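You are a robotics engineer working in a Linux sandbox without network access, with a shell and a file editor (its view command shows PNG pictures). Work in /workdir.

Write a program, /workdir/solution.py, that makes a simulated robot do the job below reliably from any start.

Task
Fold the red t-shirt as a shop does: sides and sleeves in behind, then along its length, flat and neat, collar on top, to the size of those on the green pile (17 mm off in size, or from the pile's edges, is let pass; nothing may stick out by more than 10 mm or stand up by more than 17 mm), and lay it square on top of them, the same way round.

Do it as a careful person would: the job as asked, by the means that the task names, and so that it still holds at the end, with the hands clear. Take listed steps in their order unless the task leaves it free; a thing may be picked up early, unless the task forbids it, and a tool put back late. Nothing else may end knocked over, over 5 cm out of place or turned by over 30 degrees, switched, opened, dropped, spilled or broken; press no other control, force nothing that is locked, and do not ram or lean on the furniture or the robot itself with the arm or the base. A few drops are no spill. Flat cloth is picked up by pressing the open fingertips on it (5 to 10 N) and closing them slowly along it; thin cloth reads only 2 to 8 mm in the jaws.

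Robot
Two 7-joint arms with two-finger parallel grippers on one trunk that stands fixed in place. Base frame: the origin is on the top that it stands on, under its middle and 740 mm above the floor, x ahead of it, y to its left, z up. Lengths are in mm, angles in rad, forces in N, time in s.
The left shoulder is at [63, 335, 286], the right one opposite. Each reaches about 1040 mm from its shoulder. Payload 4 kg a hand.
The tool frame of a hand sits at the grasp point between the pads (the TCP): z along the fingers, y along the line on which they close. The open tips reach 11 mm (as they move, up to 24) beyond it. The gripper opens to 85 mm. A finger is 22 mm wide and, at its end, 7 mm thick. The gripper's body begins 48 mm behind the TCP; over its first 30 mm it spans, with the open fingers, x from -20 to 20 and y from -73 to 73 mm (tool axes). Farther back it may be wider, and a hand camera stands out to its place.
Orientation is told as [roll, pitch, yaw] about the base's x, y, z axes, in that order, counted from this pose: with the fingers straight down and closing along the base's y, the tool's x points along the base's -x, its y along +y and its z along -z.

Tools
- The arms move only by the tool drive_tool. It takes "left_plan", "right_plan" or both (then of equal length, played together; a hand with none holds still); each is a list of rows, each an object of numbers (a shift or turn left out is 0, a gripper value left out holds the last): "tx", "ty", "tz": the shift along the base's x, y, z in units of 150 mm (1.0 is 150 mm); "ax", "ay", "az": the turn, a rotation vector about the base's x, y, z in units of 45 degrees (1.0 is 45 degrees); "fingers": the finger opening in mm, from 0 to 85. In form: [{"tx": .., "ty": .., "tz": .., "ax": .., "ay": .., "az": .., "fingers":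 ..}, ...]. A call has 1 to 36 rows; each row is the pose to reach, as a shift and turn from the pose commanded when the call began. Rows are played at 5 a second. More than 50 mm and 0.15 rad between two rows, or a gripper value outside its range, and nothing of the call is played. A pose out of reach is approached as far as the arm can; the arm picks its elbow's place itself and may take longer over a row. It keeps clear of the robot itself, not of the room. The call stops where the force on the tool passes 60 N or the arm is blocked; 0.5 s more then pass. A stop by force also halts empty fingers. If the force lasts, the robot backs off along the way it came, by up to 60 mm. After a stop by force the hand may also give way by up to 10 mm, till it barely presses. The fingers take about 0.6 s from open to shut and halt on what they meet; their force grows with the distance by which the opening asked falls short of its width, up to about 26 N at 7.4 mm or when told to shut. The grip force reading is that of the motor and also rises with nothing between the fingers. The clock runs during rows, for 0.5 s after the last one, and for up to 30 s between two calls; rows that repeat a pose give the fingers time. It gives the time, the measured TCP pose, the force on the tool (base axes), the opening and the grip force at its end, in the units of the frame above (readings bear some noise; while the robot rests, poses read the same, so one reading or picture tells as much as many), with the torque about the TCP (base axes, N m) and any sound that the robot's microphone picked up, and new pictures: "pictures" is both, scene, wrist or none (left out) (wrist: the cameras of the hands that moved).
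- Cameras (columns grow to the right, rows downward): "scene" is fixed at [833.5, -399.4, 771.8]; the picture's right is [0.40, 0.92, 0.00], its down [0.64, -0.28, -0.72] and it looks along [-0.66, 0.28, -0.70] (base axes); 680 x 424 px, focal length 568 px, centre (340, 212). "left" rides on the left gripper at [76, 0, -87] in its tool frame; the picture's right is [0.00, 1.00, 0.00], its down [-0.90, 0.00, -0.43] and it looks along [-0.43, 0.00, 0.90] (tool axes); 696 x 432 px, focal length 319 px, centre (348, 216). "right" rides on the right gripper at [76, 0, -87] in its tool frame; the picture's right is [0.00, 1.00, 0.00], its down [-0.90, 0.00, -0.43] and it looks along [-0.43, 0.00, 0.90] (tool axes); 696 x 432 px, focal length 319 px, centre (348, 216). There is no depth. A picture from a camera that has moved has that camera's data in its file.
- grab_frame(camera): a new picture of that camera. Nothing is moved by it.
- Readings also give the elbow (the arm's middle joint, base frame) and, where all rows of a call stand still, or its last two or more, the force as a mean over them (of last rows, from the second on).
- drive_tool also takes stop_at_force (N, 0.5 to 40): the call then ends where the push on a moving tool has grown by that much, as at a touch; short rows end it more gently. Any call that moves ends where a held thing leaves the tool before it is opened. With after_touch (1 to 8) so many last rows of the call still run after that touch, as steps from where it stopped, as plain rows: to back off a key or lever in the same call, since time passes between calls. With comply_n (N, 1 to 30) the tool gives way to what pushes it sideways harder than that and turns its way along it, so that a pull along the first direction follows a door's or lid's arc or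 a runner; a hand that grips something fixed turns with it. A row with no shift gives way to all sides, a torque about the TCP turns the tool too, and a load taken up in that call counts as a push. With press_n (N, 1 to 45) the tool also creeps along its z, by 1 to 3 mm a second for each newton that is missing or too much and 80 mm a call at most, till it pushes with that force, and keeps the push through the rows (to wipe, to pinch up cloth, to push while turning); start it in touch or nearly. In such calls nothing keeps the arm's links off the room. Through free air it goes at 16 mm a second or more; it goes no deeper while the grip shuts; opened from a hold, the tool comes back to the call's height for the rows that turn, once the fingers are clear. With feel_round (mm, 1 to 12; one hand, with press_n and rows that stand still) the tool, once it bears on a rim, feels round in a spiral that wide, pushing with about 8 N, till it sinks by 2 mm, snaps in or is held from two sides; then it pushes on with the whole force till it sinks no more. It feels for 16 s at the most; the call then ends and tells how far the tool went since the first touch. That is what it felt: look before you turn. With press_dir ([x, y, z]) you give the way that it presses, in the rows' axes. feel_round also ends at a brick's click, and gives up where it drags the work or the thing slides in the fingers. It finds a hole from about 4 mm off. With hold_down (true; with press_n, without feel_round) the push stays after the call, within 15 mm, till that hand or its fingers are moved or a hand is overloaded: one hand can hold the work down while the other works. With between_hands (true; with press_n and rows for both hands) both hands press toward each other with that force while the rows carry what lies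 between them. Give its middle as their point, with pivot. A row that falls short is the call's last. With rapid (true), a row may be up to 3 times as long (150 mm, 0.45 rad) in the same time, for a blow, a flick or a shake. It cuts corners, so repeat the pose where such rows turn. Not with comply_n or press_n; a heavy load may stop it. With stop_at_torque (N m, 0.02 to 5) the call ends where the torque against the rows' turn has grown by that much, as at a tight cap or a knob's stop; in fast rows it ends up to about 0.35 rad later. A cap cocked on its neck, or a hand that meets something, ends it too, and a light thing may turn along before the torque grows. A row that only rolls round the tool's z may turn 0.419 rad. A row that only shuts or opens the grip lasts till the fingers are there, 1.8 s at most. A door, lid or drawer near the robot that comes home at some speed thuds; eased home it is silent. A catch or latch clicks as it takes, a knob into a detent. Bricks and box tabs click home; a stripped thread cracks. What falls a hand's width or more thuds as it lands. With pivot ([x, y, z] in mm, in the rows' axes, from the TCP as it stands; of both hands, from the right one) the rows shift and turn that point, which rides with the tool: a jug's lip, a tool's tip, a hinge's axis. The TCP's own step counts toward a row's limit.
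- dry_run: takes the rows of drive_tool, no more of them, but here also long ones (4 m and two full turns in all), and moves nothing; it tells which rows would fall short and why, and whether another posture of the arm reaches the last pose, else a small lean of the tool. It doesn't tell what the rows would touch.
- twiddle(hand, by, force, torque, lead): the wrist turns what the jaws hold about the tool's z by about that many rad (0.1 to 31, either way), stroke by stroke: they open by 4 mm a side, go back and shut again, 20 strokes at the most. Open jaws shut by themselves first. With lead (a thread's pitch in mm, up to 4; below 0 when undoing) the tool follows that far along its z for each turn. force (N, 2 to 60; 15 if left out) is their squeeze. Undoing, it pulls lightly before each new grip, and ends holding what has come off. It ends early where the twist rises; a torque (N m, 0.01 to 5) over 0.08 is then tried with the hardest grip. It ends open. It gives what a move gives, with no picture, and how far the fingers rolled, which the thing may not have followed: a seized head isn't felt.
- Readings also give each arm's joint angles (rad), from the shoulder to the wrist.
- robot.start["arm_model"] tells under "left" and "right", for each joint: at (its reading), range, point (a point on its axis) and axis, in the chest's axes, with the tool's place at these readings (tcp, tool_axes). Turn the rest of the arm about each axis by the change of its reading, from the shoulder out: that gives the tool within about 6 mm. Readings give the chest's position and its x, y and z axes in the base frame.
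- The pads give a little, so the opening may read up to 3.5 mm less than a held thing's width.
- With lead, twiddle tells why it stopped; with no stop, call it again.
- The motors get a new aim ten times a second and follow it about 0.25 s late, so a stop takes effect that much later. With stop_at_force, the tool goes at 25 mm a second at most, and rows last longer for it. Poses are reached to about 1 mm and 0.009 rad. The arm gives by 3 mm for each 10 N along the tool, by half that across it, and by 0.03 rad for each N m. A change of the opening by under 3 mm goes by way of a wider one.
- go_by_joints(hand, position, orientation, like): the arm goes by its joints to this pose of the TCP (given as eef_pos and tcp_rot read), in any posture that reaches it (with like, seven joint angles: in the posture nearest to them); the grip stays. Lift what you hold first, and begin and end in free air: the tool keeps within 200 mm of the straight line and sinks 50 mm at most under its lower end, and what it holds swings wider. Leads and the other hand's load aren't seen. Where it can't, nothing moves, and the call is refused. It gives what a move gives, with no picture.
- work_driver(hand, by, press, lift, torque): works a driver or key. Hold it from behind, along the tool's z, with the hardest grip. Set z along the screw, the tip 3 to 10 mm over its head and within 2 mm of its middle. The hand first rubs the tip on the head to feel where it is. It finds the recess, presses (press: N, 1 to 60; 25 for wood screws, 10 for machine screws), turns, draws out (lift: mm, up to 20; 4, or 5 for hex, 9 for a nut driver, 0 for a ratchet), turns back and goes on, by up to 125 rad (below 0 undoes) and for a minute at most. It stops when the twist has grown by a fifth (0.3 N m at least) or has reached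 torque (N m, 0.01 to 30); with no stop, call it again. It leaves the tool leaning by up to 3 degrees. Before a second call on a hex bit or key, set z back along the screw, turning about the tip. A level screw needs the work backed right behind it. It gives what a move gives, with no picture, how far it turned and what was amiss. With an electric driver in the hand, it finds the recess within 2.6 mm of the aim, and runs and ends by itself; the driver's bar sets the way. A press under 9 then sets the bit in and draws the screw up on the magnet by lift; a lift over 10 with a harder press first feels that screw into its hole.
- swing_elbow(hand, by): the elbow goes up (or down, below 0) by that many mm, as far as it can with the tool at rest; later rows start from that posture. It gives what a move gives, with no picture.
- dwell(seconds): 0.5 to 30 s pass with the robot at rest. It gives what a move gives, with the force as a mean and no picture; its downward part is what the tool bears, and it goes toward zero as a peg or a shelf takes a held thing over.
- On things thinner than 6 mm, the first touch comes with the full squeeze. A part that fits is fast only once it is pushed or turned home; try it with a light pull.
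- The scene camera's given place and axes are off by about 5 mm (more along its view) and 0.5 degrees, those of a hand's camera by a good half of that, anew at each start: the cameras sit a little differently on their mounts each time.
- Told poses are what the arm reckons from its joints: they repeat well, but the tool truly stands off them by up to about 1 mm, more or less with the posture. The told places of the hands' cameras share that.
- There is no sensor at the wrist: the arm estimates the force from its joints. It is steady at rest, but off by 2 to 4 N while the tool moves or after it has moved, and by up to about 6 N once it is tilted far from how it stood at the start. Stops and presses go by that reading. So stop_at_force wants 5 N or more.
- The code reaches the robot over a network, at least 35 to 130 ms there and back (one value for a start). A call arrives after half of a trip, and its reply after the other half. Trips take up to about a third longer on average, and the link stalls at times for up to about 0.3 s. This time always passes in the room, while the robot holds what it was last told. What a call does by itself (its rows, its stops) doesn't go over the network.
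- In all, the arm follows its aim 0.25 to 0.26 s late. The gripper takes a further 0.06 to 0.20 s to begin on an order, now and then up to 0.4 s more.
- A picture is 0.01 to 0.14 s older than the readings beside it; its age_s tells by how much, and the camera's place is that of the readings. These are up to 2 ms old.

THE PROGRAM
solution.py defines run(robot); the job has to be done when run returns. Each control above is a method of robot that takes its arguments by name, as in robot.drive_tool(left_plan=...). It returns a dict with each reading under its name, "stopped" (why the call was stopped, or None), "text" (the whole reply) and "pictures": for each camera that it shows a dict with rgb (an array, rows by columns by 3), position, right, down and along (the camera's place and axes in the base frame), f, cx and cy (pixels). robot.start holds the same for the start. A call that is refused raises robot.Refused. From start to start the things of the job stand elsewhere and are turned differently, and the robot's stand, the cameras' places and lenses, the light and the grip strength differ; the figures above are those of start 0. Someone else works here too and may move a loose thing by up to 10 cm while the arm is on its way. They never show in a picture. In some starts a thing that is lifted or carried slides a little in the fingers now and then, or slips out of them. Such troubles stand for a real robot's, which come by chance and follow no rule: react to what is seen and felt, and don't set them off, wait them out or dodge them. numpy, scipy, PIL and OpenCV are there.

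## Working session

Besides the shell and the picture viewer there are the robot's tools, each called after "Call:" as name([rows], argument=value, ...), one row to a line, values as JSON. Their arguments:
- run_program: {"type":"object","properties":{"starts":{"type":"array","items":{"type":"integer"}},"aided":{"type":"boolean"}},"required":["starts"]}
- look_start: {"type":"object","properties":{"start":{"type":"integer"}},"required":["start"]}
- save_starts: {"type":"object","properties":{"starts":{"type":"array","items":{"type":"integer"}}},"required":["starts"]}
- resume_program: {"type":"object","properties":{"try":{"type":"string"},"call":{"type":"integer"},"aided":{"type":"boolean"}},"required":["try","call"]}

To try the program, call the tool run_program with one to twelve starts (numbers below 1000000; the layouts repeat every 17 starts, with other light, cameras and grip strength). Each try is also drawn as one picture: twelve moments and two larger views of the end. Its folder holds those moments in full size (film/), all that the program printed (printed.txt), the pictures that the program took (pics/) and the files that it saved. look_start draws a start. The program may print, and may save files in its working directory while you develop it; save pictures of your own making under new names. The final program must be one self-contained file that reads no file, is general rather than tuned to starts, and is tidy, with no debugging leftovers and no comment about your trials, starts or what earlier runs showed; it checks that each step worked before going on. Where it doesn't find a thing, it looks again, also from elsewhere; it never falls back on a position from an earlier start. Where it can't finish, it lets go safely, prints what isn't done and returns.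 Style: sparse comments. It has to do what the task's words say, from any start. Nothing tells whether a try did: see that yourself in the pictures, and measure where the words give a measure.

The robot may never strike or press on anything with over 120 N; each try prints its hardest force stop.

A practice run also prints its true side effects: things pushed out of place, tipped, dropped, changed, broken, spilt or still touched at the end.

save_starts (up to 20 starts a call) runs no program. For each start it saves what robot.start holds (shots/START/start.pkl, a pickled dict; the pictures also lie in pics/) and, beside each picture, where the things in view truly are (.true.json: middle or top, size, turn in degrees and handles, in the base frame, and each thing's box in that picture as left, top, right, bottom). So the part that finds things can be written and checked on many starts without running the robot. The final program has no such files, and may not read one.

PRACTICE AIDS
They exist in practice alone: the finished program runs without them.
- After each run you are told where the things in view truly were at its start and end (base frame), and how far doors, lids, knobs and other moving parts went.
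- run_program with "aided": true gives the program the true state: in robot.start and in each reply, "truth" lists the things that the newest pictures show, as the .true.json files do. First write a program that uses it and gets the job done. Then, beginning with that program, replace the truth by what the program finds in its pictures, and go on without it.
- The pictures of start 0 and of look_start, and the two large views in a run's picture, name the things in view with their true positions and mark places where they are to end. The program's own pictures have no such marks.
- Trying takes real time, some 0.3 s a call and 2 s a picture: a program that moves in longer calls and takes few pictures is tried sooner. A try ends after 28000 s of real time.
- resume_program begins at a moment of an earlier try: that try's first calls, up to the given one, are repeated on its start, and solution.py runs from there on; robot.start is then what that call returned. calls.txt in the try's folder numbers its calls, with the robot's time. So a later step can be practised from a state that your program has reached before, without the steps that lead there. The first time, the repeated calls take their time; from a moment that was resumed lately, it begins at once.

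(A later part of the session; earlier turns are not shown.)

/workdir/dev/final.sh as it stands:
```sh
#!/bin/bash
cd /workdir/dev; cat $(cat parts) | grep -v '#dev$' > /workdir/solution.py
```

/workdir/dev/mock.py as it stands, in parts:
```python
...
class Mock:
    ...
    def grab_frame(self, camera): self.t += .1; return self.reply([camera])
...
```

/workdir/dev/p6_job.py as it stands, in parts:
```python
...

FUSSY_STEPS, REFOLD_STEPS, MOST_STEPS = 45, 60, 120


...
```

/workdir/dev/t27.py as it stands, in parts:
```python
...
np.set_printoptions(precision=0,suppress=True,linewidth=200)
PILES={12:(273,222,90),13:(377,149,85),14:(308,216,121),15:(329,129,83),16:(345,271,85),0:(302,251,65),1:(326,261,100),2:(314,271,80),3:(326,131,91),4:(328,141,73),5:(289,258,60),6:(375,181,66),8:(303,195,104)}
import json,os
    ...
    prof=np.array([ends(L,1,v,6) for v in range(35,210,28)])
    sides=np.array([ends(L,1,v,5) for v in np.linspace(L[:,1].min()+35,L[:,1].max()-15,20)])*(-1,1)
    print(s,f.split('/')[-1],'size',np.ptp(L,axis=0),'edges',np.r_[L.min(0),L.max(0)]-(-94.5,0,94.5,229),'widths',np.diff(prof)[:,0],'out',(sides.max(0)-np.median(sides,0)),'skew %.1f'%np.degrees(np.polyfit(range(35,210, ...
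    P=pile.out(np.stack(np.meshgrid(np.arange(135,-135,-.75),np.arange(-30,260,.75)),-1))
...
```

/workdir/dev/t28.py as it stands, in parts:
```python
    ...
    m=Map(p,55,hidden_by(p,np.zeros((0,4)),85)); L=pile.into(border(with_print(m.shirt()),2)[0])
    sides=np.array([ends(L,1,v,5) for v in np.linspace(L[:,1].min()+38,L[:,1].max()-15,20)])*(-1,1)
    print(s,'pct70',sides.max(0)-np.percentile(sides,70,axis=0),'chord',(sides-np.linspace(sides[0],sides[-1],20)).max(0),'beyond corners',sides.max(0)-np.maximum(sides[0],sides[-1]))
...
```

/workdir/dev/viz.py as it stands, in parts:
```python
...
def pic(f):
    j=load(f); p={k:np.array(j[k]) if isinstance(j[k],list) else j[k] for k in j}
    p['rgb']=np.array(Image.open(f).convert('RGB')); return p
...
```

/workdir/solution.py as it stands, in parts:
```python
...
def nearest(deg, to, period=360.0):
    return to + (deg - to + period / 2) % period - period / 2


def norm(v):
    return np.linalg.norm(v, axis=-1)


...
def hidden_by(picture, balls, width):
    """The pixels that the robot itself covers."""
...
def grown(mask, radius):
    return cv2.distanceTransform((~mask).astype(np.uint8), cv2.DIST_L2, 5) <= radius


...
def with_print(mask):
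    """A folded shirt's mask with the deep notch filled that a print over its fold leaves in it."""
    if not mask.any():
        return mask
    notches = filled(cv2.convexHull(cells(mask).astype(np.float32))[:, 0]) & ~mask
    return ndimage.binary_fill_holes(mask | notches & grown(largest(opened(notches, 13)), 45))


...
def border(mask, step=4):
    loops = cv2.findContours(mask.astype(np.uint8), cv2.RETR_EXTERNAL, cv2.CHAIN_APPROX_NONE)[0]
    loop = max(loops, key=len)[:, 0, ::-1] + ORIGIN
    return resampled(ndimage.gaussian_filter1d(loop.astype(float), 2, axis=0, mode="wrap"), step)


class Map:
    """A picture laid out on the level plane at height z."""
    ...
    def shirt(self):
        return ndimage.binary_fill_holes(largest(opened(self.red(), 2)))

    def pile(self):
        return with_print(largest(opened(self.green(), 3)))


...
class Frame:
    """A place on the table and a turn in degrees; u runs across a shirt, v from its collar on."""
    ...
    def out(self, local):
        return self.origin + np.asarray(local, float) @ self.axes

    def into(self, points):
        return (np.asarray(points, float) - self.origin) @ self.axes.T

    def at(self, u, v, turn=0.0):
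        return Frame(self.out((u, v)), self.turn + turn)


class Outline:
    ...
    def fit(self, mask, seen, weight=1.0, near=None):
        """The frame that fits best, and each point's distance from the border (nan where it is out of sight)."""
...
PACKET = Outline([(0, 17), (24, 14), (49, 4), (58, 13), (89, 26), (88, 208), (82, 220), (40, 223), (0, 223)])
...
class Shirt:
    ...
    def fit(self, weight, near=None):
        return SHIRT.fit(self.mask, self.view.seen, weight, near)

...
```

```bash
cd /workdir/dev; python3 - <<'EOF'
s=open('p6_job.py').read()
a='FUSSY_STEPS, REFOLD_STEPS, MOST_STEPS = 45, 60, 120\n'
assert a in s
s=s.replace(a,'''FUSSY_STEPS = 45                        # until then a packet near the limits is folded again
REFOLD_STEPS = 60                       # until then one past the limits is
MOST_STEPS = 120
''')
open('p6_job.py','w').write(s)
EOF
./final.sh; python3 -c "import sys; sys.path.insert(0,'/workdir'); import solution"; cp ../solution.py final_b.py; sed -n '/def fold_and_stack/,$p' ../solution.py; grep -n "#" ../solution.py | grep -v -- "-----" | cut -c1-140
```

```text
    def fold_and_stack(self):
        self.find_pile()
        shirt, frame, edges = self.strip()
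        slope, middle = np.polyfit(ALONG - FOLD, edges.mean(1), 1)
        fold = frame.at(middle, FOLD, -np.degrees(np.arctan(slope)))
        sides = ((0, 0), (0, 10), (6, 12), (6, 20), (12, 20), (8, 30), (16, 30), (28, 30))
        paths = self.approach(self.best_of((self.hanging(fold, *side, ahead) for side in sides for ahead in (28, 20)), 5))
        self.aim(paths, shirt.view.red(), by_print=True)
        self.pinch(paths)
        for hand, path in paths.items():
            if self.thickness(hand) < FOUR_PLY:
                self.pinch({hand: [changed(p, xy=p[:2] + 7 * SIDE[hand] * fold.axes[0], z=p[2] - 1) for p in path]})
                if self.thickness(hand) < FOUR_PLY:
                    raise Trouble("the %s hand did not get both layers" % hand)
        self.carry(paths, 3, 9, step=40)
        self.carry(paths, 9, 11, step=30, rest=6)
        self.carry(paths, 11, step=25)
        self.release(HANDS, 34)

    def packet(self):
        """A view of the folded shirt on the pile, and its border in the pile's frame."""
        view = self.look("left", *self.pile_view, PILE_TOP + 13)
        mask = with_print(view.shirt())
        if mask.sum() < 0.5 * PACKET.area:
            raise Spoilt("the shirt does not lie on the pile")
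        local = self.pile.into(border(mask, 2)[0])
        return view, local

    def smooth(self):
        """Pats the packet flat, along its middle and then along its sides."""
        local, vs = self.packet()[1], np.arange(44, 201, 39)
        edges = np.array([ends(local, 1, v, 25) for v in vs]) + (18, -18)
        lines = [np.c_[edges @ (1 - t, t), vs][::(-1) ** k] for k, t in enumerate((0.66, 0.34, 0, 1))]
        self.pat("left", self.pile.out(np.vstack(lines)), PILE_TOP + 6, self.pile.turn + 90)

    def faults(self):
        """How far the packet is off the pile, each measure as a share of what is let pass."""
        view, local = self.packet()
        low, high, size = local.min(0), local.max(0), np.array([PACKET_WIDTH, PACKET_LENGTH])
        sides = np.array([ends(local, 1, v, 5) for v in np.linspace(low[1] + 38, high[1] - 15, 20)]) * (-1, 1)
        flare = (sides - np.percentile(sides, 70, axis=0)).max()
        bulge = (sides - np.linspace(sides[0], sides[-1], len(sides))).max()
        return {"its size": np.abs(high - low - size).max() / 17,
                "its edges": np.abs(np.r_[low, high - size] + np.tile((PACKET_WIDTH / 2, 0), 2)).max() / 17,
                "what sticks out": max(flare, 0.9 * bulge) / 10,
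                "the bare part of the pile": opened(view.green(), 3).sum() / (17 * PACKET_LENGTH)}


# ---------------------------------------------------------------- the job

FUSSY_STEPS = 45                        # until then a packet near the limits is folded again
REFOLD_STEPS = 60                       # until then one past the limits is
MOST_STEPS = 120


class Job(Folder):
    STAGES = {"spread": "spreading the shirt and folding its far side in", "fold_near_side": "folding its near side in",
              "crease": "pressing the side folds", "fold_and_stack": "folding it along its length onto the pile",
              "smooth": "patting it flat", "check": "measuring it"}

    def __init__(self, robot):
        super().__init__(robot)
        self.stage, self.steps, self.misses, self.lays, self.worst = 0, 0, 0, [], None

    def ways(self, shirt):
        """The steps that suit the shirt as it lies, the best first."""
        since_heap = len(list(itertools.takewhile(lambda way: way != self.by_far_ends, self.lays[::-1])))
        if shirt.area > 0.32 and self.misses < 2:
            whole, off = shirt.fit(1.0)
            top, top_off = shirt.fit(0.1 + TOP + NECK)
            hem, hem_off = shirt.fit(0.1 + HEM)
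            body, shoulders, bottom = share(off, ~SLEEVES, 10), share(top_off, TOP, 12), share(hem_off, HEM, 12)
            shoulders *= abs(nearest(top.turn - whole.turn, 0)) < 20
            bottom *= abs(nearest(hem.turn - whole.turn, 0)) < 10
            in_place = shirt.face_up and abs(nearest(whole.turn - FLAT.turn, 0)) < 35
            if in_place and body > 0.88 and shoulders > 0.93 and bottom > 0.87 and share(top_off, NECK, 7) > 0.8:
                yield self.fold_far_side, shirt.fit(~SLEEVES + 0.01, whole)[0]
            if since_heap < 8:
                last = self.lays[-1:]
                if bottom > 0.89 and (last == [self.by_shoulders] or shoulders < 0.93 and last != [self.by_hem]):
                    yield self.by_hem, hem
                if self.lays[-2:] != [self.by_shoulders] * 2 and (shoulders > 0.92 or shoulders > 0.7 and body > 0.55):
                    yield self.by_shoulders, top
                if bottom > 0.89 or bottom > 0.55 and shirt.area > 0.8 and last != [self.by_hem]:
                    yield self.by_hem, hem
        if not self.ground(cells(shirt.mask).mean(0)):
            yield self.by_far_ends, self.lays.count(self.by_far_ends) + self.misses
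        yield self.by_left_hand, self.lays.count(self.by_left_hand) + self.misses

    def spread(self):
        """Lays the shirt out once more; True when it lay flat and its first side is folded in."""
        if self.pile is None:
            self.find_pile()
        shirt = self.survey()
        for way, how in self.ways(shirt):
            try:
                way(shirt, how)
            except OutOfReach as trouble:
                if self.lifted:
                    raise
            else:
                self.lays = [] if way == self.fold_far_side else self.lays + [way]
                return way == self.fold_far_side
        raise Trouble("no part of the shirt is in reach")

    def check(self):
        """A packet that is off, or nearly so, is folded again while there is time."""
        self.worst = max(self.faults().items(), key=lambda fault: fault[1])
        if self.worst[1] > (0.88 if self.steps < FUSSY_STEPS else 1) and self.steps < REFOLD_STEPS:
            raise Spoilt("the packet is off in " + self.worst[0])

    def work(self):
        """Goes through the stages; returns what is not done, or None."""
        stages = list(self.STAGES)
        while self.stage < len(stages) and self.steps < MOST_STEPS:
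            self.lifted, self.steps = False, self.steps + 1
            try:
                self.stage += getattr(self, stages[self.stage])() is not False
                self.misses = 0
            except Trouble as trouble:
                print("While %s: %s" % (self.STAGES[stages[self.stage]], trouble))
                self.misses += 1
                if self.stage and (self.lifted or isinstance(trouble, Spoilt) or self.misses > 3):
                    self.stage, self.misses = 0, 0
                self.let_go()
        if self.stage < len(stages):
            return ", ".join(list(self.STAGES.values())[self.stage:])
        return "the packet is off in " + self.worst[0] if self.worst[1] > 1 else None


def run(robot):
    job = Job(robot)
    undone = job.work()
    print("Not done: " + undone if undone else "The shirt lies folded on the pile.")
12:TIP = 24.0                          # shut fingertips beyond the TCP
13:ROOM_LEFT, ROOM_BACK = 430.0, -190.0  # the arms stay inside these planes
14:STEP, TURN = 47.0, 8.0              # mm and degrees in one row
15:JOINT_STEP = 0.165                  # rad in one row
16:CLEAR = 130.0                       # fingertip height for free travel
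315:                # open fingers that brush cloth count as losing it
391:ORIGIN = np.array([-60, -700])      # base x, y of a map's first row and column; 1 mm a cell
393:# One open finger as the hand's camera sees it, in focal lengths from the picture's middle
570:LENGTH, BODY = 436.0, 157.0             # the flat shirt's length and half its width
793:FLAT = Frame((362, -458), 12)           # where the shirt is spread face up, to be folded
794:TURNED = Frame((250, -22), 195)         # where it is spread the other way round, on the way there
929:CREASE = 81.0                           # from the shirt's middle line to a side fold
930:FOLD = 226.0                            # from the collar's tips to the fold across
931:TAUT = 10.0                             # the hands draw a fold line out by this much
932:FOUR_PLY = 5.5                          # least thickness of a pinch that has the folded-in side too
933:STRIP = Frame((393, -452), 3)           # where the shirt lies once its sides are in
934:ALONG = np.arange(50, 411, 45)          # places along the strip
1114:FUSSY_STEPS = 45                        # until then a packet near the limits is folded again
1115:REFOLD_STEPS = 60                       # until then one past the limits is
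```

Call:
run_program(starts=[41,42,43,44,45,47,48,52,55,56], aided=false)

```text
start 41: the program ran to its end; ended at 537 s after 117 calls; force stops 0; side effects: none; picture: runs/039_start41/film.png
truly, at the start (base frame, mm): red t-shirt middle [233.0, -70.0, 26.0], its own corners (two of the hem, then the upper outer ends) [[214.0, -71.0, 1.0], [268.0, -110.0, 1.0], [303.0, -134.0, 5.0], [143.0, -30.0, 1.0]], the middle of its top edge [280.0, -175.0, 1.0], 24% lying open; folded t-shirt middle [268.0, 183.0, 31.0], turned 74.0 degrees; folded t-shirt middle [258.0, 182.0, 10.0], turned 71.0 degrees; battery cover middle [147.0, -550.0, 16.0], turned 180.0 degrees
truly, at the end (base frame, mm): red t-shirt middle [275.0, 188.0, 53.0], its own corners (two of the hem, then the upper outer ends) [[178.0, 171.0, 43.0], [190.0, 233.0, 50.0], [200.0, 184.0, 55.0], [228.0, 216.0, 51.0]], the middle of its top edge [170.0, 230.0, 43.0], 28% lying open; folded t-shirt middle [268.0, 183.0, 31.0], turned 74.0 degrees; folded t-shirt middle [258.0, 182.0, 10.0], turned 71.0 degrees; battery cover middle [147.0, -550.0, 16.0], turned 180.0 degrees
The shirt lies folded on the pile.

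start 42: the program ran to its end; ended at 2158 s after 465 calls; force stops 0; side effects: none; picture: runs/039_start42/film.png
truly, at the start (base frame, mm): red t-shirt middle [317.0, -62.0, 26.0], its own corners (two of the hem, then the upper outer ends) [[300.0, -54.0, 1.0], [331.0, -113.0, 1.0], [352.0, -150.0, 5.0], [255.0, 15.0, 1.0]], the middle of its top edge [313.0, -177.0, 1.0], 24% lying open; folded t-shirt middle [303.0, 195.0, 31.0], turned 104.0 degrees; folded t-shirt middle [293.0, 182.0, 10.0], turned 101.0 degrees; battery cover middle [147.0, -550.0, 16.0], turned 180.0 degrees
truly, at the end (base frame, mm): red t-shirt middle [307.0, 188.0, 53.0], its own corners (two of the hem, then the upper outer ends) [[215.0, 120.0, 47.0], [229.0, 188.0, 51.0], [269.0, 152.0, 57.0], [259.0, 219.0, 56.0]], the middle of its top edge [202.0, 150.0, 43.0], 28% lying open; folded t-shirt middle [303.0, 195.0, 31.0], turned 104.0 degrees; folded t-shirt middle [293.0, 182.0, 10.0], turned 101.0 degrees; battery cover middle [147.0, -550.0, 16.0], turned 180.0 degrees
While folding it along its length onto the pile: the left hand did not get both layers
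While folding it along its length onto the pile: the side fold is not straight
While spreading the shirt and folding its far side in: no cloth in the right hand
While spreading the shirt and folding its far side in: the cloth did not draw out
The shirt lies folded on the pile.

start 43: the program ran to its end; ended at 732 s after 156 calls; force stops 0; side effects: none; picture: runs/039_start43/film.png
truly, at the start (base frame, mm): red t-shirt middle [282.0, -39.0, 26.0], its own corners (two of the hem, then the upper outer ends) [[265.0, -30.0, 1.0], [291.0, -92.0, 1.0], [308.0, -130.0, 5.0], [226.0, 42.0, 1.0]], the middle of its top edge [267.0, -153.0, 1.0], 24% lying open; folded t-shirt middle [324.0, 226.0, 31.0], turned 85.0 degrees; folded t-shirt middle [314.0, 228.0, 10.0], turned 82.0 degrees
truly, at the end (base frame, mm): red t-shirt middle [336.0, 224.0, 53.0], its own corners (two of the hem, then the upper outer ends) [[229.0, 197.0, 46.0], [262.0, 271.0, 47.0], [281.0, 196.0, 61.0], [318.0, 272.0, 53.0]], the middle of its top edge [226.0, 217.0, 46.0], 28% lying open; folded t-shirt middle [324.0, 226.0, 31.0], turned 85.0 degrees; folded t-shirt middle [314.0, 228.0, 10.0], turned 82.0 degrees; battery cover middle [147.0, -550.0, 16.0], turned 180.0 degrees
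The shirt lies folded on the pile.

start 44: the program ran to its end; ended at 1159 s after 232 calls; force stops 0; side effects: none; picture: runs/039_start44/film.png
truly, at the start (base frame, mm): red t-shirt middle [345.0, -89.0, 26.0], its own corners (two of the hem, then the upper outer ends) [[330.0, -78.0, 1.0], [347.0, -142.0, 1.0], [359.0, -183.0, 5.0], [301.0, 0.0, 1.0]], the middle of its top edge [315.0, -200.0, 1.0], 24% lying open; folded t-shirt middle [322.0, 205.0, 31.0], turned 110.0 degrees; folded t-shirt middle [313.0, 195.0, 10.0], turned 108.0 degrees
truly, at the end (base frame, mm): red t-shirt middle [331.0, 209.0, 54.0], its own corners (two of the hem, then the upper outer ends) [[246.0, 161.0, 46.0], [264.0, 210.0, 49.0], [271.0, 165.0, 58.0], [297.0, 210.0, 56.0]], the middle of its top edge [228.0, 157.0, 43.0], 28% lying open; folded t-shirt middle [322.0, 205.0, 31.0], turned 110.0 degrees; folded t-shirt middle [313.0, 195.0, 10.0], turned 108.0 degrees; battery cover middle [147.0, -550.0, 16.0], turned 180.0 degrees
While spreading the shirt and folding its far side in: the cloth did not draw out
The shirt lies folded on the pile.

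start 45: the program ran to its end; ended at 1711 s after 371 calls; force stops 0; side effects: none; picture: runs/039_start45/film.png
truly, at the start (base frame, mm): red t-shirt middle [273.0, -79.0, 26.0], its own corners (two of the hem, then the upper outer ends) [[256.0, -71.0, 1.0], [288.0, -130.0, 1.0], [308.0, -167.0, 5.0], [210.0, -3.0, 1.0]], the middle of its top edge [270.0, -194.0, 1.0], 24% lying open; folded t-shirt middle [301.0, 268.0, 31.0], turned 117.0 degrees; folded t-shirt middle [295.0, 263.0, 10.0], turned 115.0 degrees
truly, at the end (base frame, mm): red t-shirt middle [305.0, 272.0, 54.0], its own corners (two of the hem, then the upper outer ends) [[253.0, 218.0, 43.0], [212.0, 264.0, 45.0], [281.0, 211.0, 58.0], [235.0, 292.0, 54.0]], the middle of its top edge [198.0, 224.0, 46.0], 28% lying open; folded t-shirt middle [301.0, 268.0, 31.0], turned 117.0 degrees; folded t-shirt middle [295.0, 263.0, 10.0], turned 115.0 degrees; battery cover middle [147.0, -550.0, 16.0], turned 180.0 degrees
While measuring it: the packet is off in its edges
While spreading the shirt and folding its far side in: the cloth did not draw out
While measuring it: the packet is off in what sticks out
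The shirt lies folded on the pile.

start 47: the program ran to its end; ended at 681 s after 148 calls; force stops 0; side effects: none; picture: runs/039_start47/film.png
truly, at the start (base frame, mm): red t-shirt middle [287.0, -117.0, 26.0], its own corners (two of the hem, then the upper outer ends) [[269.0, -112.0, 1.0], [306.0, -167.0, 1.0], [329.0, -202.0, 5.0], [217.0, -47.0, 1.0]], the middle of its top edge [293.0, -232.0, 1.0], 24% lying open; folded t-shirt middle [377.0, 149.0, 31.0], turned 85.0 degrees; folded t-shirt middle [367.0, 151.0, 10.0], turned 82.0 degrees
truly, at the end (base frame, mm): red t-shirt middle [383.0, 150.0, 53.0], its own corners (two of the hem, then the upper outer ends) [[269.0, 118.0, 46.0], [291.0, 168.0, 49.0], [310.0, 121.0, 56.0], [345.0, 181.0, 50.0]], the middle of its top edge [280.0, 157.0, 47.0], 26% lying open; folded t-shirt middle [377.0, 149.0, 31.0], turned 85.0 degrees; folded t-shirt middle [367.0, 151.0, 10.0], turned 82.0 degrees; battery cover middle [197.0, -550.0, 16.0], turned 180.0 degrees
The shirt lies folded on the pile.

start 48: the program ran to its end; ended at 962 s after 196 calls; force stops 0; side effects: none; picture: runs/039_start48/film.png
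truly, at the start (base frame, mm): red t-shirt middle [250.0, -44.0, 26.0], its own corners (two of the hem, then the upper outer ends) [[235.0, -32.0, 1.0], [247.0, -98.0, 1.0], [255.0, -139.0, 5.0], [213.0, 47.0, 1.0]], the middle of its top edge [210.0, -153.0, 1.0], 24% lying open; folded t-shirt middle [308.0, 216.0, 31.0], turned 121.0 degrees; folded t-shirt middle [302.0, 211.0, 10.0], turned 118.0 degrees; battery cover middle [147.0, -550.0, 16.0], turned 180.0 degrees
truly, at the end (base frame, mm): red t-shirt middle [317.0, 219.0, 53.0], its own corners (two of the hem, then the upper outer ends) [[251.0, 157.0, 50.0], [255.0, 227.0, 52.0], [298.0, 141.0, 57.0], [273.0, 225.0, 52.0]], the middle of its top edge [224.0, 148.0, 43.0], 28% lying open; folded t-shirt middle [308.0, 216.0, 31.0], turned 121.0 degrees; folded t-shirt middle [302.0, 211.0, 10.0], turned 118.0 degrees; battery cover middle [147.0, -550.0, 16.0], turned 180.0 degrees
The shirt lies folded on the pile.

start 52: the program ran to its end; ended at 912 s after 199 calls; force stops 0; side effects: none; picture: runs/039_start52/film.png
truly, at the start (base frame, mm): red t-shirt middle [262.0, -129.0, 26.0], its own corners (two of the hem, then the upper outer ends) [[243.0, -129.0, 1.0], [296.0, -170.0, 1.0], [330.0, -195.0, 5.0], [173.0, -86.0, 1.0]], the middle of its top edge [306.0, -235.0, 1.0], 24% lying open; folded t-shirt middle [326.0, 261.0, 31.0], turned 100.0 degrees; battery cover middle [147.0, -550.0, 16.0], turned 180.0 degrees; folded t-shirt middle [315.0, 249.0, 10.0], turned 98.0 degrees
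truly, at the end (base frame, mm): red t-shirt middle [328.0, 252.0, 53.0], its own corners (two of the hem, then the upper outer ends) [[239.0, 194.0, 47.0], [248.0, 260.0, 49.0], [280.0, 198.0, 65.0], [279.0, 279.0, 58.0]], the middle of its top edge [223.0, 218.0, 43.0], 27% lying open; folded t-shirt middle [326.0, 261.0, 31.0], turned 100.0 degrees; folded t-shirt middle [315.0, 249.0, 10.0], turned 98.0 degrees; battery cover middle [147.0, -550.0, 16.0], turned 180.0 degrees
While spreading the shirt and folding its far side in: a move fell short: stopped in row 14 (left hand): the held thing left the tool; the commanded pose is now the measured one
The shirt lies folded on the pile.

start 55: the program ran to its end; ended at 654 s after 137 calls; force stops 0; side effects: none; picture: runs/039_start55/film.png
truly, at the start (base frame, mm): red t-shirt middle [257.0, -45.0, 26.0], its own corners (two of the hem, then the upper outer ends) [[240.0, -37.0, 1.0], [272.0, -96.0, 1.0], [292.0, -133.0, 5.0], [194.0, 31.0, 1.0]], the middle of its top edge [253.0, -160.0, 1.0], 24% lying open; folded t-shirt middle [328.0, 141.0, 31.0], turned 73.0 degrees; folded t-shirt middle [319.0, 139.0, 10.0], turned 70.0 degrees
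truly, at the end (base frame, mm): red t-shirt middle [334.0, 139.0, 54.0], its own corners (two of the hem, then the upper outer ends) [[216.0, 136.0, 48.0], [248.0, 215.0, 45.0], [263.0, 107.0, 62.0], [301.0, 130.0, 51.0]], the middle of its top edge [236.0, 171.0, 46.0], 26% lying open; folded t-shirt middle [328.0, 141.0, 31.0], turned 73.0 degrees; folded t-shirt middle [319.0, 139.0, 10.0], turned 70.0 degrees; battery cover middle [147.0, -550.0, 16.0], turned 180.0 degrees
The shirt lies folded on the pile.

start 56: the program ran to its end; ended at 746 s after 153 calls; force stops 0; side effects: none; picture: runs/039_start56/film.png
truly, at the start (base frame, mm): red t-shirt middle [342.0, -136.0, 26.0], its own corners (two of the hem, then the upper outer ends) [[328.0, -123.0, 1.0], [336.0, -190.0, 1.0], [342.0, -231.0, 5.0], [310.0, -43.0, 1.0]], the middle of its top edge [297.0, -242.0, 1.0], 24% lying open; folded t-shirt middle [289.0, 258.0, 31.0], turned 60.0 degrees; folded t-shirt middle [280.0, 255.0, 10.0], turned 57.0 degrees
truly, at the end (base frame, mm): red t-shirt middle [290.0, 255.0, 53.0], its own corners (two of the hem, then the upper outer ends) [[172.0, 269.0, 43.0], [263.0, 336.0, 47.0], [212.0, 249.0, 56.0], [285.0, 303.0, 55.0]], the middle of its top edge [191.0, 314.0, 43.0], 27% lying open; folded t-shirt middle [289.0, 258.0, 31.0], turned 60.0 degrees; folded t-shirt middle [280.0, 255.0, 10.0], turned 57.0 degrees; battery cover middle [147.0, -550.0, 16.0], turned 180.0 degrees
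The shirt lies folded on the pile.
```

```bash
cd /workdir/dev; sed -i 's/8:(303,195,104)}/8:(303,195,104),7:(268,183,74),9:(324,226,85),10:(322,205,110),11:(301,268,117)}/' t27.py
python3 - <<'EOF'
s=open('t27.py').read()
s=s.replace("'out',(sides.max(0)-np.median(sides,0))","'bulge',(sides-np.linspace(sides[0],sides[-1],20)).max(0)").replace("min()+35","min()+38")
open('t27.py','w').write(s)
EOF
python3 t27.py ../runs/039_start*; cmp ../solution.py final_b.py && cmp ../solution.py ../runs/039_start41/solution.py && echo same; cat ../runs/039_start52/printed.txt
```

```text
41 153_left.png size [197. 224.] edges [-15.   4.  -7.  -1.] widths [190. 195. 191. 187. 182. 173. 163.] bulge [3. 5.] skew 0.7
42 525_left.png size [194. 226.] edges [10. -5. 15. -8.] widths [193. 193. 190. 185. 177. 173. 173.] bulge [3. 2.] skew -0.1
43 199_left.png size [192. 224.] edges [-1. 11.  2.  6.] widths [186. 192. 190. 187. 180. 176. 171.] bulge [2. 5.] skew -0.8
44 279_left.png size [197. 235.] edges [-6. -1.  3.  5.] widths [194. 196. 194. 188. 183. 180. 175.] bulge [5. 2.] skew 1.5
45 430_left.png size [191. 234.] edges [-6. -5. -4.  0.] widths [190. 191. 184. 176. 170. 161. 161.] bulge [4. 3.] skew -0.5
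47 189_left.png size [191. 221.] edges [-6.  5. -4. -3.] widths [191. 188. 183. 178. 170. 163. 159.] bulge [3. 0.] skew 2.3
48 241_left.png size [180. 227.] edges [ 6.  1. -2. -1.] widths [178. 180. 177. 177. 174. 173. 167.] bulge [6. 1.] skew -1.3
52 245_left.png size [193. 231.] edges [ 18. -10.  22.  -8.] widths [192. 189. 186. 181. 175. 166. 163.] bulge [2. 3.] skew -3.0
55 178_left.png size [184. 217.] edges [-2.  5. -7. -7.] widths [183. 184. 183. 176. 170. 163. 161.] bulge [3. 3.] skew 0.9
56 194_left.png size [189. 231.] edges [-1. -9. -1. -8.] widths [187. 187. 183. 177. 172. 169. 164.] bulge [3. 3.] skew 2.3
same
While spreading the shirt and folding its far side in: a move fell short: stopped in row 14 (left hand): the held thing left the tool; the commanded pose is now the measured one
The shirt lies folded on the pile.
```

View /tmp/m.png

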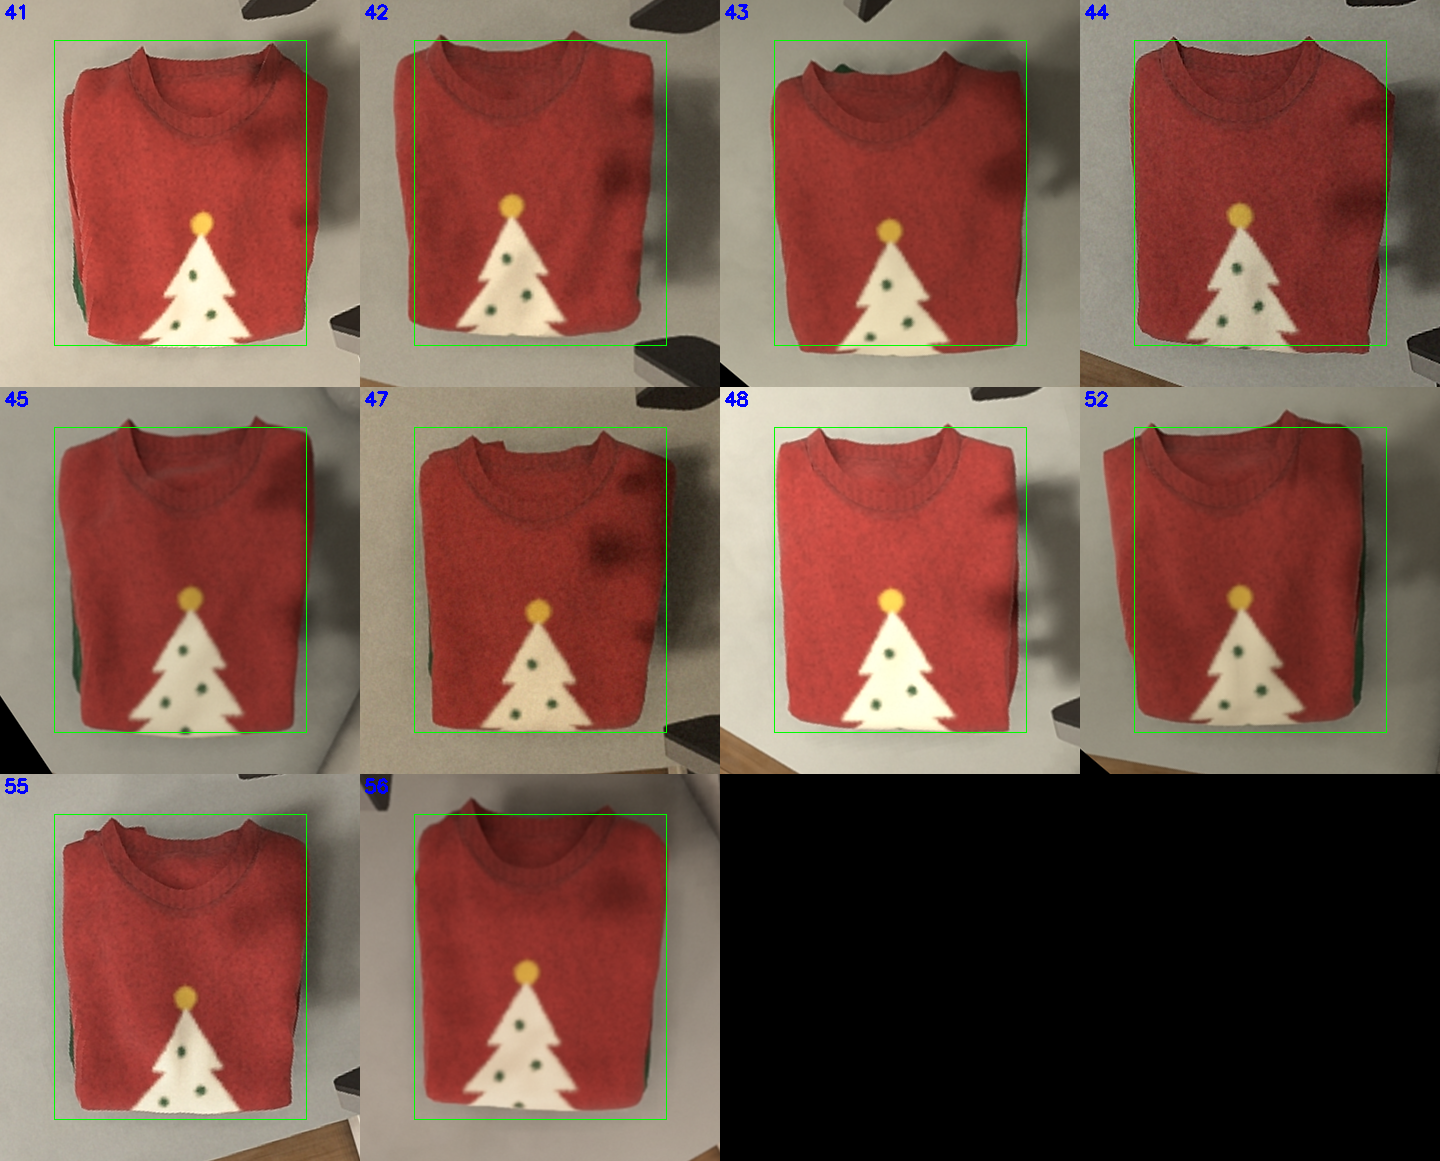

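```bash
cd /workdir/dev; cat > t32.py <<'EOF'
import sys,glob,re; sys.path.insert(0,'/workdir')
import viz,numpy as np,cv2
from solution import *
np.set_printoptions(precision=1,suppress=True,linewidth=200)
exec(re.search(r'PILES=.*',open('t27.py').read())[0])
MID={41:(275,188),42:(307,188),43:(336,224),44:(331,209),45:(305,272),47:(383,150),48:(317,219),52:(328,252),55:(334,139),56:(290,255),
29:(278,218),30:(384,140),31:(321,221),32:(336,130),33:(355,266),34:(309,244),35:(337,266),36:(316,266),37:(336,127),38:(339,129),39:(294,264),40:(376,174)}
NECKS={41:(170,230),42:(202,150),43:(226,217),44:(228,157),45:(198,224),47:(280,157),48:(224,148),52:(223,218),55:(236,171),56:(191,314),
29:(167,212),30:(272,157),31:(228,164),32:(228,138),33:(249,284),34:(200,296),35:(231,259),36:(213,297),37:(226,122),38:(233,173),39:(203,331),40:(272,217)}
R=[]
for d in sorted(glob.glob('../runs/03[89]_start*')):
    s=int(d.split('start')[1]); x,y,a=PILES[s%17]; true=Frame((x,y),a+180).at(0,-114.5)
    fs=sorted(glob.glob(d+'/pics/*_left.png')); p=viz.pic(fs[-1])
    red=border(with_print(Map(p,55,hidden_by(p,np.zeros((0,4)),85)).shirt()),2)[0]
    for f in fs[-3::-1]:
        q=viz.pic(f)
        if norm(q['position']-p['position'])<6:
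            v=Map(q,30,hidden_by(q,np.zeros((0,4)),85))
            if v.pile().sum()>.8*PACKET.area: break
    fr,off=PACKET.fit(v.pile(),v.seen&~grown(v.shirt(),4))
    err=true.into(fr.out((0,114.5)))-(0,114.5); L=fr.into(red); T=true.into(red)
    R.append((s,err,nearest(fr.turn-true.turn,0),np.r_[L.min(0),L.max(0)]-(-94.5,0,94.5,229),np.r_[T.min(0),T.max(0)]-(-94.5,0,94.5,229),true.into(MID[s])-(0,114.5),true.into(NECKS[s])))
m=np.mean([r[1] for r in R],0); print('mean pile error',m)
for s,err,t,own,raw,mid,neck in R: print(s,'pile seen off by',err,'%.1f deg'%t,'| edges vs seen pile',own,'| raw',raw,'| true middle',mid,'neck',neck)
EOF
python3 t32.py
```

```text
mean pile error [1.1 0.8]
29 pile seen off by [ 0.5 -0.1] -0.1 deg | edges vs seen pile [-6.9  0.7  8.  -5.3] | raw [-6.5  0.7  8.5 -5.5] | true middle [4. 5.] neck [10.   8.5]
30 pile seen off by [2.7 2.6] 0.2 deg | edges vs seen pile [11.2 -0.5  8.7  0. ] | raw [14.   1.9 11.6  2.8] | true middle [8.4 7.8] neck [1.2 9.2]
31 pile seen off by [ 3.9 -0. ] -0.2 deg | edges vs seen pile [-7.5  7.3  1.5  7.4] | raw [-3.8  7.3  5.3  7.5] | true middle [ 2.4 13.7] neck [ 3.4 19.1]
32 pile seen off by [-1.  -0.3] -0.2 deg | edges vs seen pile [-9.9  3.1  1.3 -1.2] | raw [-11.1   2.7   0.1  -1.3] | true middle [-1.8  6.8] neck [ 3.4 13.2]
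33 pile seen off by [2.  1.9] -0.2 deg | edges vs seen pile [-5.9  8.5  6.4  2.1] | raw [-4.2 10.2  8.1  4.2] | true middle [ 4.1 10.4] neck [-4.6 17.7]
34 pile seen off by [-1.9  1.8] 0.7 deg | edges vs seen pile [ 1.6 -6.2  1.8 -1. ] | raw [ 0.3 -5.   0.8  0.3] | true middle [3.4 9.3] neck [2.3 3. ]
35 pile seen off by [0.5 3.3] 1.1 deg | edges vs seen pile [-9.9 10.1 -3.7  2. ] | raw [-8.4 14.1 -2.4  4.4] | true middle [-3.  11.7] neck [-14.5  20.6]
36 pile seen off by [ 2.  -0.8] 0.1 deg | edges vs seen pile [ 2.3 -3.4  5.6 -6.2] | raw [ 4.5 -4.3  7.7 -6.9] | true middle [4.6 2.8] neck [-8.1 10.5]
37 pile seen off by [2.8 3.2] 0.5 deg | edges vs seen pile [2.6 4.3 3.  2.7] | raw [5.8 7.1 6.4 5.4] | true middle [4.2 9.9] neck [ 7.3 14.4]
38 pile seen off by [3.8 5.5] -0.1 deg | edges vs seen pile [7.1 3.5 9.7 7.6] | raw [10.8  9.1 13.5 13. ] | true middle [ 8.3 14. ] neck [-2.8 14.3]
39 pile seen off by [-2.2 -1.4] 0.0 deg | edges vs seen pile [-13.5  -0.4  -8.3  -5. ] | raw [-15.6  -1.8 -10.4  -6.4] | true middle [-7.7  1.3] neck [-20.2   3.5]
40 pile seen off by [1.2 1.3] 0.4 deg | edges vs seen pile [-0.2 -6.9  9.4  0.4] | raw [ 1.3 -5.9 10.9  2.2] | true middle [6.  3.8] neck [9.  5.8]
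41 pile seen off by [-0.9  2.8] 0.2 deg | edges vs seen pile [-14.7   1.8  -6.6  -3.9] | raw [-15.3   4.4  -7.3  -1. ] | true middle [-6.7  5.4] neck [-18.2   7.3]
42 pile seen off by [ 6.2 -2.2] -0.3 deg | edges vs seen pile [ 3.8 -2.7  8.9 -6.1] | raw [ 9.8 -4.8 14.8 -8.2] | true middle [7.8 2.2] neck [19.2  5.6]
43 pile seen off by [-2.   5.1] 0.4 deg | edges vs seen pile [0.3 5.8 3.7 0.3] | raw [-1.3 10.7  2.1  5.6] | true middle [ 0.9 12.1] neck [17.5 17.7]
44 pile seen off by [1.5 0.8] 0.6 deg | edges vs seen pile [-7.7 -1.1  0.4  4.8] | raw [-5.5 -0.7  2.5  5. ] | true middle [-0.7  9.8] neck [13.   9.8]
45 pile seen off by [-2.3  0.6] 0.6 deg | edges vs seen pile [-4.  -5.3 -1.9 -0. ] | raw [-5.8 -5.3 -3.6  0.1] | true middle [-1.7  5.4] neck [-7.6  2.8]
47 pile seen off by [ 1.8 -0.3] 0.2 deg | edges vs seen pile [-8.1  5.5 -6.1 -2.1] | raw [-6.1  5.1 -4.1 -2.6] | true middle [-1.5  5.9] neck [ 0.5 17.2]
48 pile seen off by [-0.7  0.7] 0.3 deg | edges vs seen pile [ 7.   0.1 -1.7 -1.4] | raw [ 6.5  0.6 -2.1 -0.9] | true middle [2.1 9.3] neck [15.   7.5]
52 pile seen off by [ 6.7 -1.7] 0.8 deg | edges vs seen pile [10.9 -7.9 14.6 -6. ] | raw [ 18.5 -10.   22.5  -8.3] | true middle [9.2 0.4] neck [24.5  5.6]
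55 pile seen off by [ 1.2 -1. ] 0.1 deg | edges vs seen pile [-3.6  5.9 -8.1 -5.5] | raw [-2.3  5.  -6.8 -6.7] | true middle [0.2 6.3] neck [-1.8 17.7]
56 pile seen off by [-0.7 -3.2] 0.2 deg | edges vs seen pile [-0.6 -6.2 -0.6 -4.3] | raw [-1.  -9.2 -1.1 -7.6] | true middle [2.1 2.4] neck [0.5 1.6]
```

View /workdir/runs/039_start52/film.png

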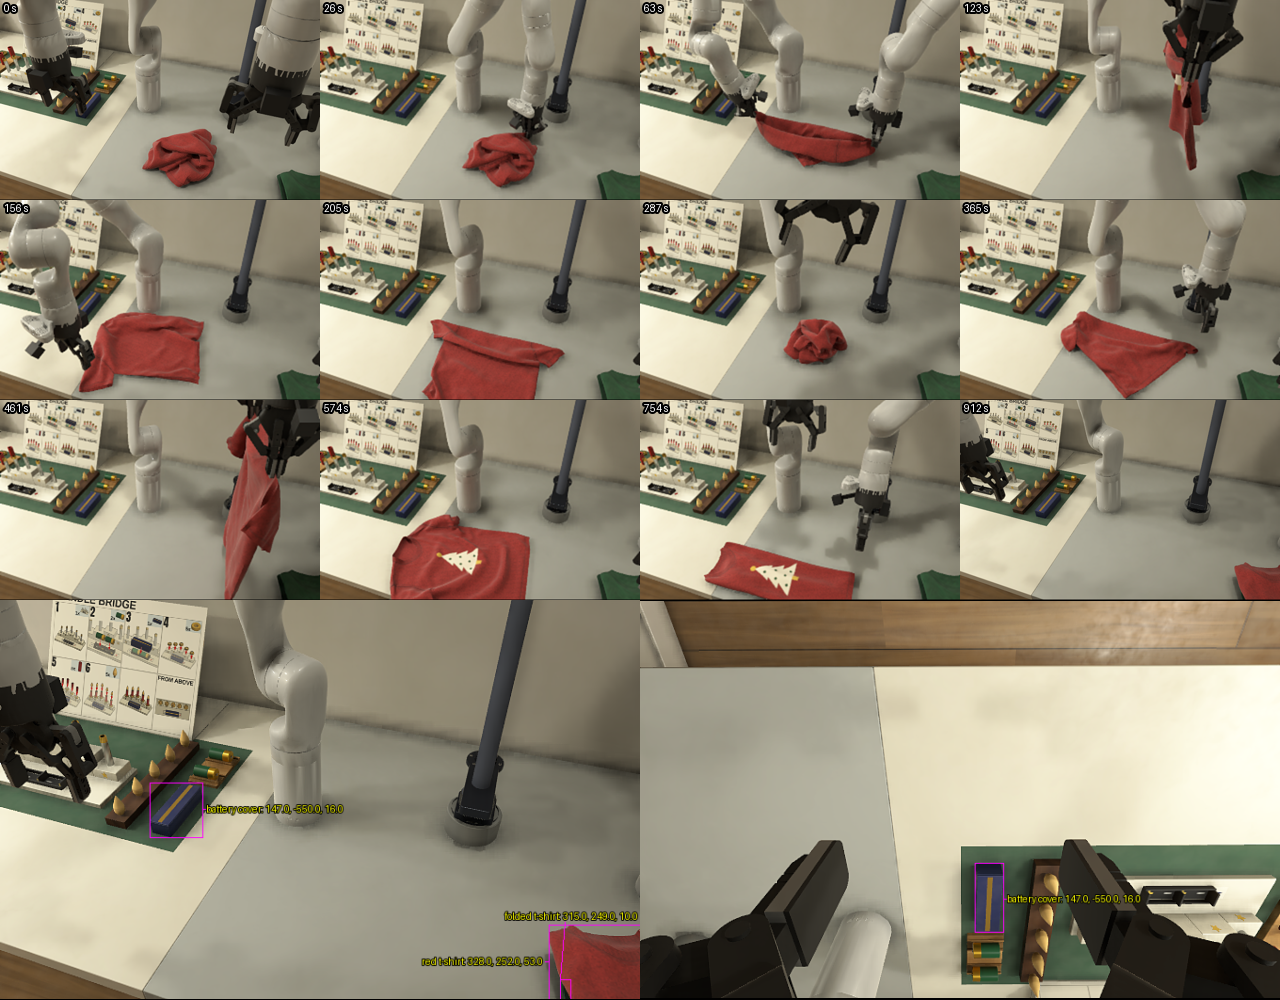

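```bash
cd /workdir; tail -1 runs/039_start52/calls.txt; tail -1 runs/039_start41/calls.txt; cmp solution.py dev/final_b.py && cat > solution.py <<'EOF'
def run(robot):
    for thing in robot.grab_frame(camera="left").get("truth") or []:
        print(thing)
EOF
```

```text
199 912.3 s drive_tool
117 537.4 s drive_tool
```

Call:
resume_program(try="039_start52", call=199, aided=true)

```text
start 52: the program ran to its end; ended at 913 s after 1 calls; force stops 0; side effects: none; picture: runs/040_start52/film.png
truly, at the start (base frame, mm): red t-shirt middle [262.0, -129.0, 26.0], its own corners (two of the hem, then the upper outer ends) [[243.0, -129.0, 1.0], [296.0, -170.0, 1.0], [330.0, -195.0, 5.0], [173.0, -86.0, 1.0]], the middle of its top edge [306.0, -235.0, 1.0], 24% lying open; folded t-shirt middle [326.0, 261.0, 31.0], turned 100.0 degrees; battery cover middle [147.0, -550.0, 16.0], turned 180.0 degrees; folded t-shirt middle [315.0, 249.0, 10.0], turned 98.0 degrees
truly, at the end (base frame, mm): red t-shirt middle [328.0, 252.0, 53.0], its own corners (two of the hem, then the upper outer ends) [[239.0, 194.0, 47.0], [248.0, 260.0, 49.0], [280.0, 198.0, 65.0], [279.0, 279.0, 58.0]], the middle of its top edge [223.0, 218.0, 43.0], 27% lying open; folded t-shirt middle [326.0, 261.0, 31.0], turned 100.0 degrees; folded t-shirt middle [315.0, 249.0, 10.0], turned 98.0 degrees; battery cover middle [147.0, -550.0, 16.0], turned 180.0 degrees
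{'name': 'red t-shirt', 'centre': [328.0, 252.0, 53.0], 'corners': [[437.0, 196.0, 56.0], [413.0, 351.0, 49.0], [208.0, 321.0, 42.0], [254.0, 136.0, 55.0]], 'top_z': 72.0, 'own_corners': [[239.0, 194.0, 47.0], [248.0, 260.0, 49.0], [280.0, 198.0, 65.0], [279.0, 279.0, 58.0]], 'lies_open': 0.27, 'neck': [223.0, 218.0, 43.0]}
{'name': 'folded t-shirt', 'centre': [326.0, 261.0, 31.0], 'size': [189.0, 229.0, 21.0], 'yaw': 100.0, 'tilt': 0, 'foot_top_z': [21.0, 42.0]}
{'name': 'folded t-shirt', 'centre': [315.0, 249.0, 10.0], 'size': [189.0, 229.0, 21.0], 'yaw': 98.0, 'tilt': 0, 'foot_top_z': [-2.0, 22.0]}
{'name': 'battery cover', 'centre': [147.0, -550.0, 16.0], 'size': [124.0, 40.0, 31.0], 'yaw': 180.0, 'tilt': 0, 'foot_top_z': [0.0, 31.0]}
```

Call:
resume_program(try="039_start41", call=117, aided=true)

```text
start 41: the program ran to its end; ended at 538 s after 1 calls; force stops 0; side effects: none; picture: runs/041_start41/film.png
truly, at the start (base frame, mm): red t-shirt middle [233.0, -70.0, 26.0], its own corners (two of the hem, then the upper outer ends) [[214.0, -71.0, 1.0], [268.0, -110.0, 1.0], [303.0, -134.0, 5.0], [143.0, -30.0, 1.0]], the middle of its top edge [280.0, -175.0, 1.0], 24% lying open; folded t-shirt middle [268.0, 183.0, 31.0], turned 74.0 degrees; folded t-shirt middle [258.0, 182.0, 10.0], turned 71.0 degrees; battery cover middle [147.0, -550.0, 16.0], turned 180.0 degrees
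truly, at the end (base frame, mm): red t-shirt middle [275.0, 188.0, 53.0], its own corners (two of the hem, then the upper outer ends) [[178.0, 171.0, 43.0], [190.0, 233.0, 50.0], [200.0, 184.0, 55.0], [228.0, 216.0, 51.0]], the middle of its top edge [170.0, 230.0, 43.0], 28% lying open; folded t-shirt middle [268.0, 183.0, 31.0], turned 74.0 degrees; folded t-shirt middle [258.0, 182.0, 10.0], turned 71.0 degrees; battery cover middle [147.0, -550.0, 16.0], turned 180.0 degrees
{'name': 'red t-shirt', 'centre': [275.0, 188.0, 53.0], 'corners': [[390.0, 242.0, 56.0], [220.0, 311.0, 55.0], [157.0, 135.0, 57.0], [348.0, 84.0, 49.0]], 'top_z': 71.0, 'own_corners': [[178.0, 171.0, 43.0], [190.0, 233.0, 50.0], [200.0, 184.0, 55.0], [228.0, 216.0, 51.0]], 'lies_open': 0.28, 'neck': [170.0, 230.0, 43.0]}
{'name': 'folded t-shirt', 'centre': [268.0, 183.0, 31.0], 'size': [189.0, 229.0, 21.0], 'yaw': 74.0, 'tilt': 0, 'foot_top_z': [21.0, 42.0]}
{'name': 'folded t-shirt', 'centre': [258.0, 182.0, 10.0], 'size': [189.0, 229.0, 21.0], 'yaw': 71.0, 'tilt': 0, 'foot_top_z': [-2.0, 22.0]}
{'name': 'battery cover', 'centre': [147.0, -550.0, 16.0], 'size': [124.0, 40.0, 31.0], 'yaw': 180.0, 'tilt': 0, 'foot_top_z': [0.0, 31.0]}
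```

```bash
cd /workdir; cp dev/final_b.py solution.py; cmp solution.py runs/039_start41/solution.py && echo restored; cat runs/04[01]_start*/printed.txt
```

```text
restored
{'name': 'red t-shirt', 'centre': [328.0, 252.0, 53.0], 'corners': [[437.0, 196.0, 56.0], [413.0, 351.0, 49.0], [208.0, 321.0, 42.0], [254.0, 136.0, 55.0]], 'top_z': 72.0, 'own_corners': [[239.0, 194.0, 47.0], [248.0, 260.0, 49.0], [280.0, 198.0, 65.0], [279.0, 279.0, 58.0]], 'lies_open': 0.27, 'neck': [223.0, 218.0, 43.0]}
{'name': 'folded t-shirt', 'centre': [326.0, 261.0, 31.0], 'size': [189.0, 229.0, 21.0], 'yaw': 100.0, 'tilt': 0, 'foot_top_z': [21.0, 42.0]}
{'name': 'folded t-shirt', 'centre': [315.0, 249.0, 10.0], 'size': [189.0, 229.0, 21.0], 'yaw': 98.0, 'tilt': 0, 'foot_top_z': [-2.0, 22.0]}
{'name': 'battery cover', 'centre': [147.0, -550.0, 16.0], 'size': [124.0, 40.0, 31.0], 'yaw': 180.0, 'tilt': 0, 'foot_top_z': [0.0, 31.0]}
{'name': 'red t-shirt', 'centre': [275.0, 188.0, 53.0], 'corners': [[390.0, 242.0, 56.0], [220.0, 311.0, 55.0], [157.0, 135.0, 57.0], [348.0, 84.0, 49.0]], 'top_z': 71.0, 'own_corners': [[178.0, 171.0, 43.0], [190.0, 233.0, 50.0], [200.0, 184.0, 55.0], [228.0, 216.0, 51.0]], 'lies_open': 0.28, 'neck': [170.0, 230.0, 43.0]}
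{'name': 'folded t-shirt', 'centre': [268.0, 183.0, 31.0], 'size': [189.0, 229.0, 21.0], 'yaw': 74.0, 'tilt': 0, 'foot_top_z': [21.0, 42.0]}
{'name': 'folded t-shirt', 'centre': [258.0, 182.0, 10.0], 'size': [189.0, 229.0, 21.0], 'yaw': 71.0, 'tilt': 0, 'foot_top_z': [-2.0, 22.0]}
{'name': 'battery cover', 'centre': [147.0, -550.0, 16.0], 'size': [124.0, 40.0, 31.0], 'yaw': 180.0, 'tilt': 0, 'foot_top_z': [0.0, 31.0]}
```

```bash
cd /workdir; python3 -c "
from solution import *
np.set_printoptions(precision=1,suppress=True)
for s,c,a,C in ((52,(326,261),100,[[437,196],[413,351],[208,321],[254,136]]),(41,(268,183),74,[[390,242],[220,311],[157,135],[348,84]])):
    L=Frame(c,a+180).into(C); print(s,L.round().tolist(),'side edges off by',L[:,0].min()+94.5,L[:,0].max()-94.5)
"; cmp solution.py runs/039_start52/solution.py && echo "solution.py is the tested file"; grep -n "^import\|^from" solution.py
```

```text
52 [[83.0, 98.0], [-74.0, 101.0], [-80.0, -106.0], [111.0, -93.0]] side edges off by 14.921049854569773 16.09830033450706
41 [[-90.0, 101.0], [-110.0, -81.0], [77.0, -93.0], [73.0, 104.0]] side edges off by -15.310904000888883 -17.76369209927381
solution.py is the tested file
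2:import itertools
3:import re
5:import cv2
6:import numpy as np
7:from scipy import ndimage, optimize
8:from scipy.spatial.transform import Rotation
```

```bash
cd /workdir; grep -n "optimize" solution.py; cat runs/039_start*/printed.txt | sort | uniq -c
```

```text
7:from scipy import ndimage, optimize
     10 The shirt lies folded on the pile.
      1 While folding it along its length onto the pile: the left hand did not get both layers
      1 While folding it along its length onto the pile: the side fold is not straight
      1 While measuring it: the packet is off in its edges
      1 While measuring it: the packet is off in what sticks out
      1 While spreading the shirt and folding its far side in: a move fell short: stopped in row 14 (left hand): the held thing left the tool; the commanded pose is now the measured one
      1 While spreading the shirt and folding its far side in: no cloth in the right hand
      3 While spreading the shirt and folding its far side in: the cloth did not draw out
```

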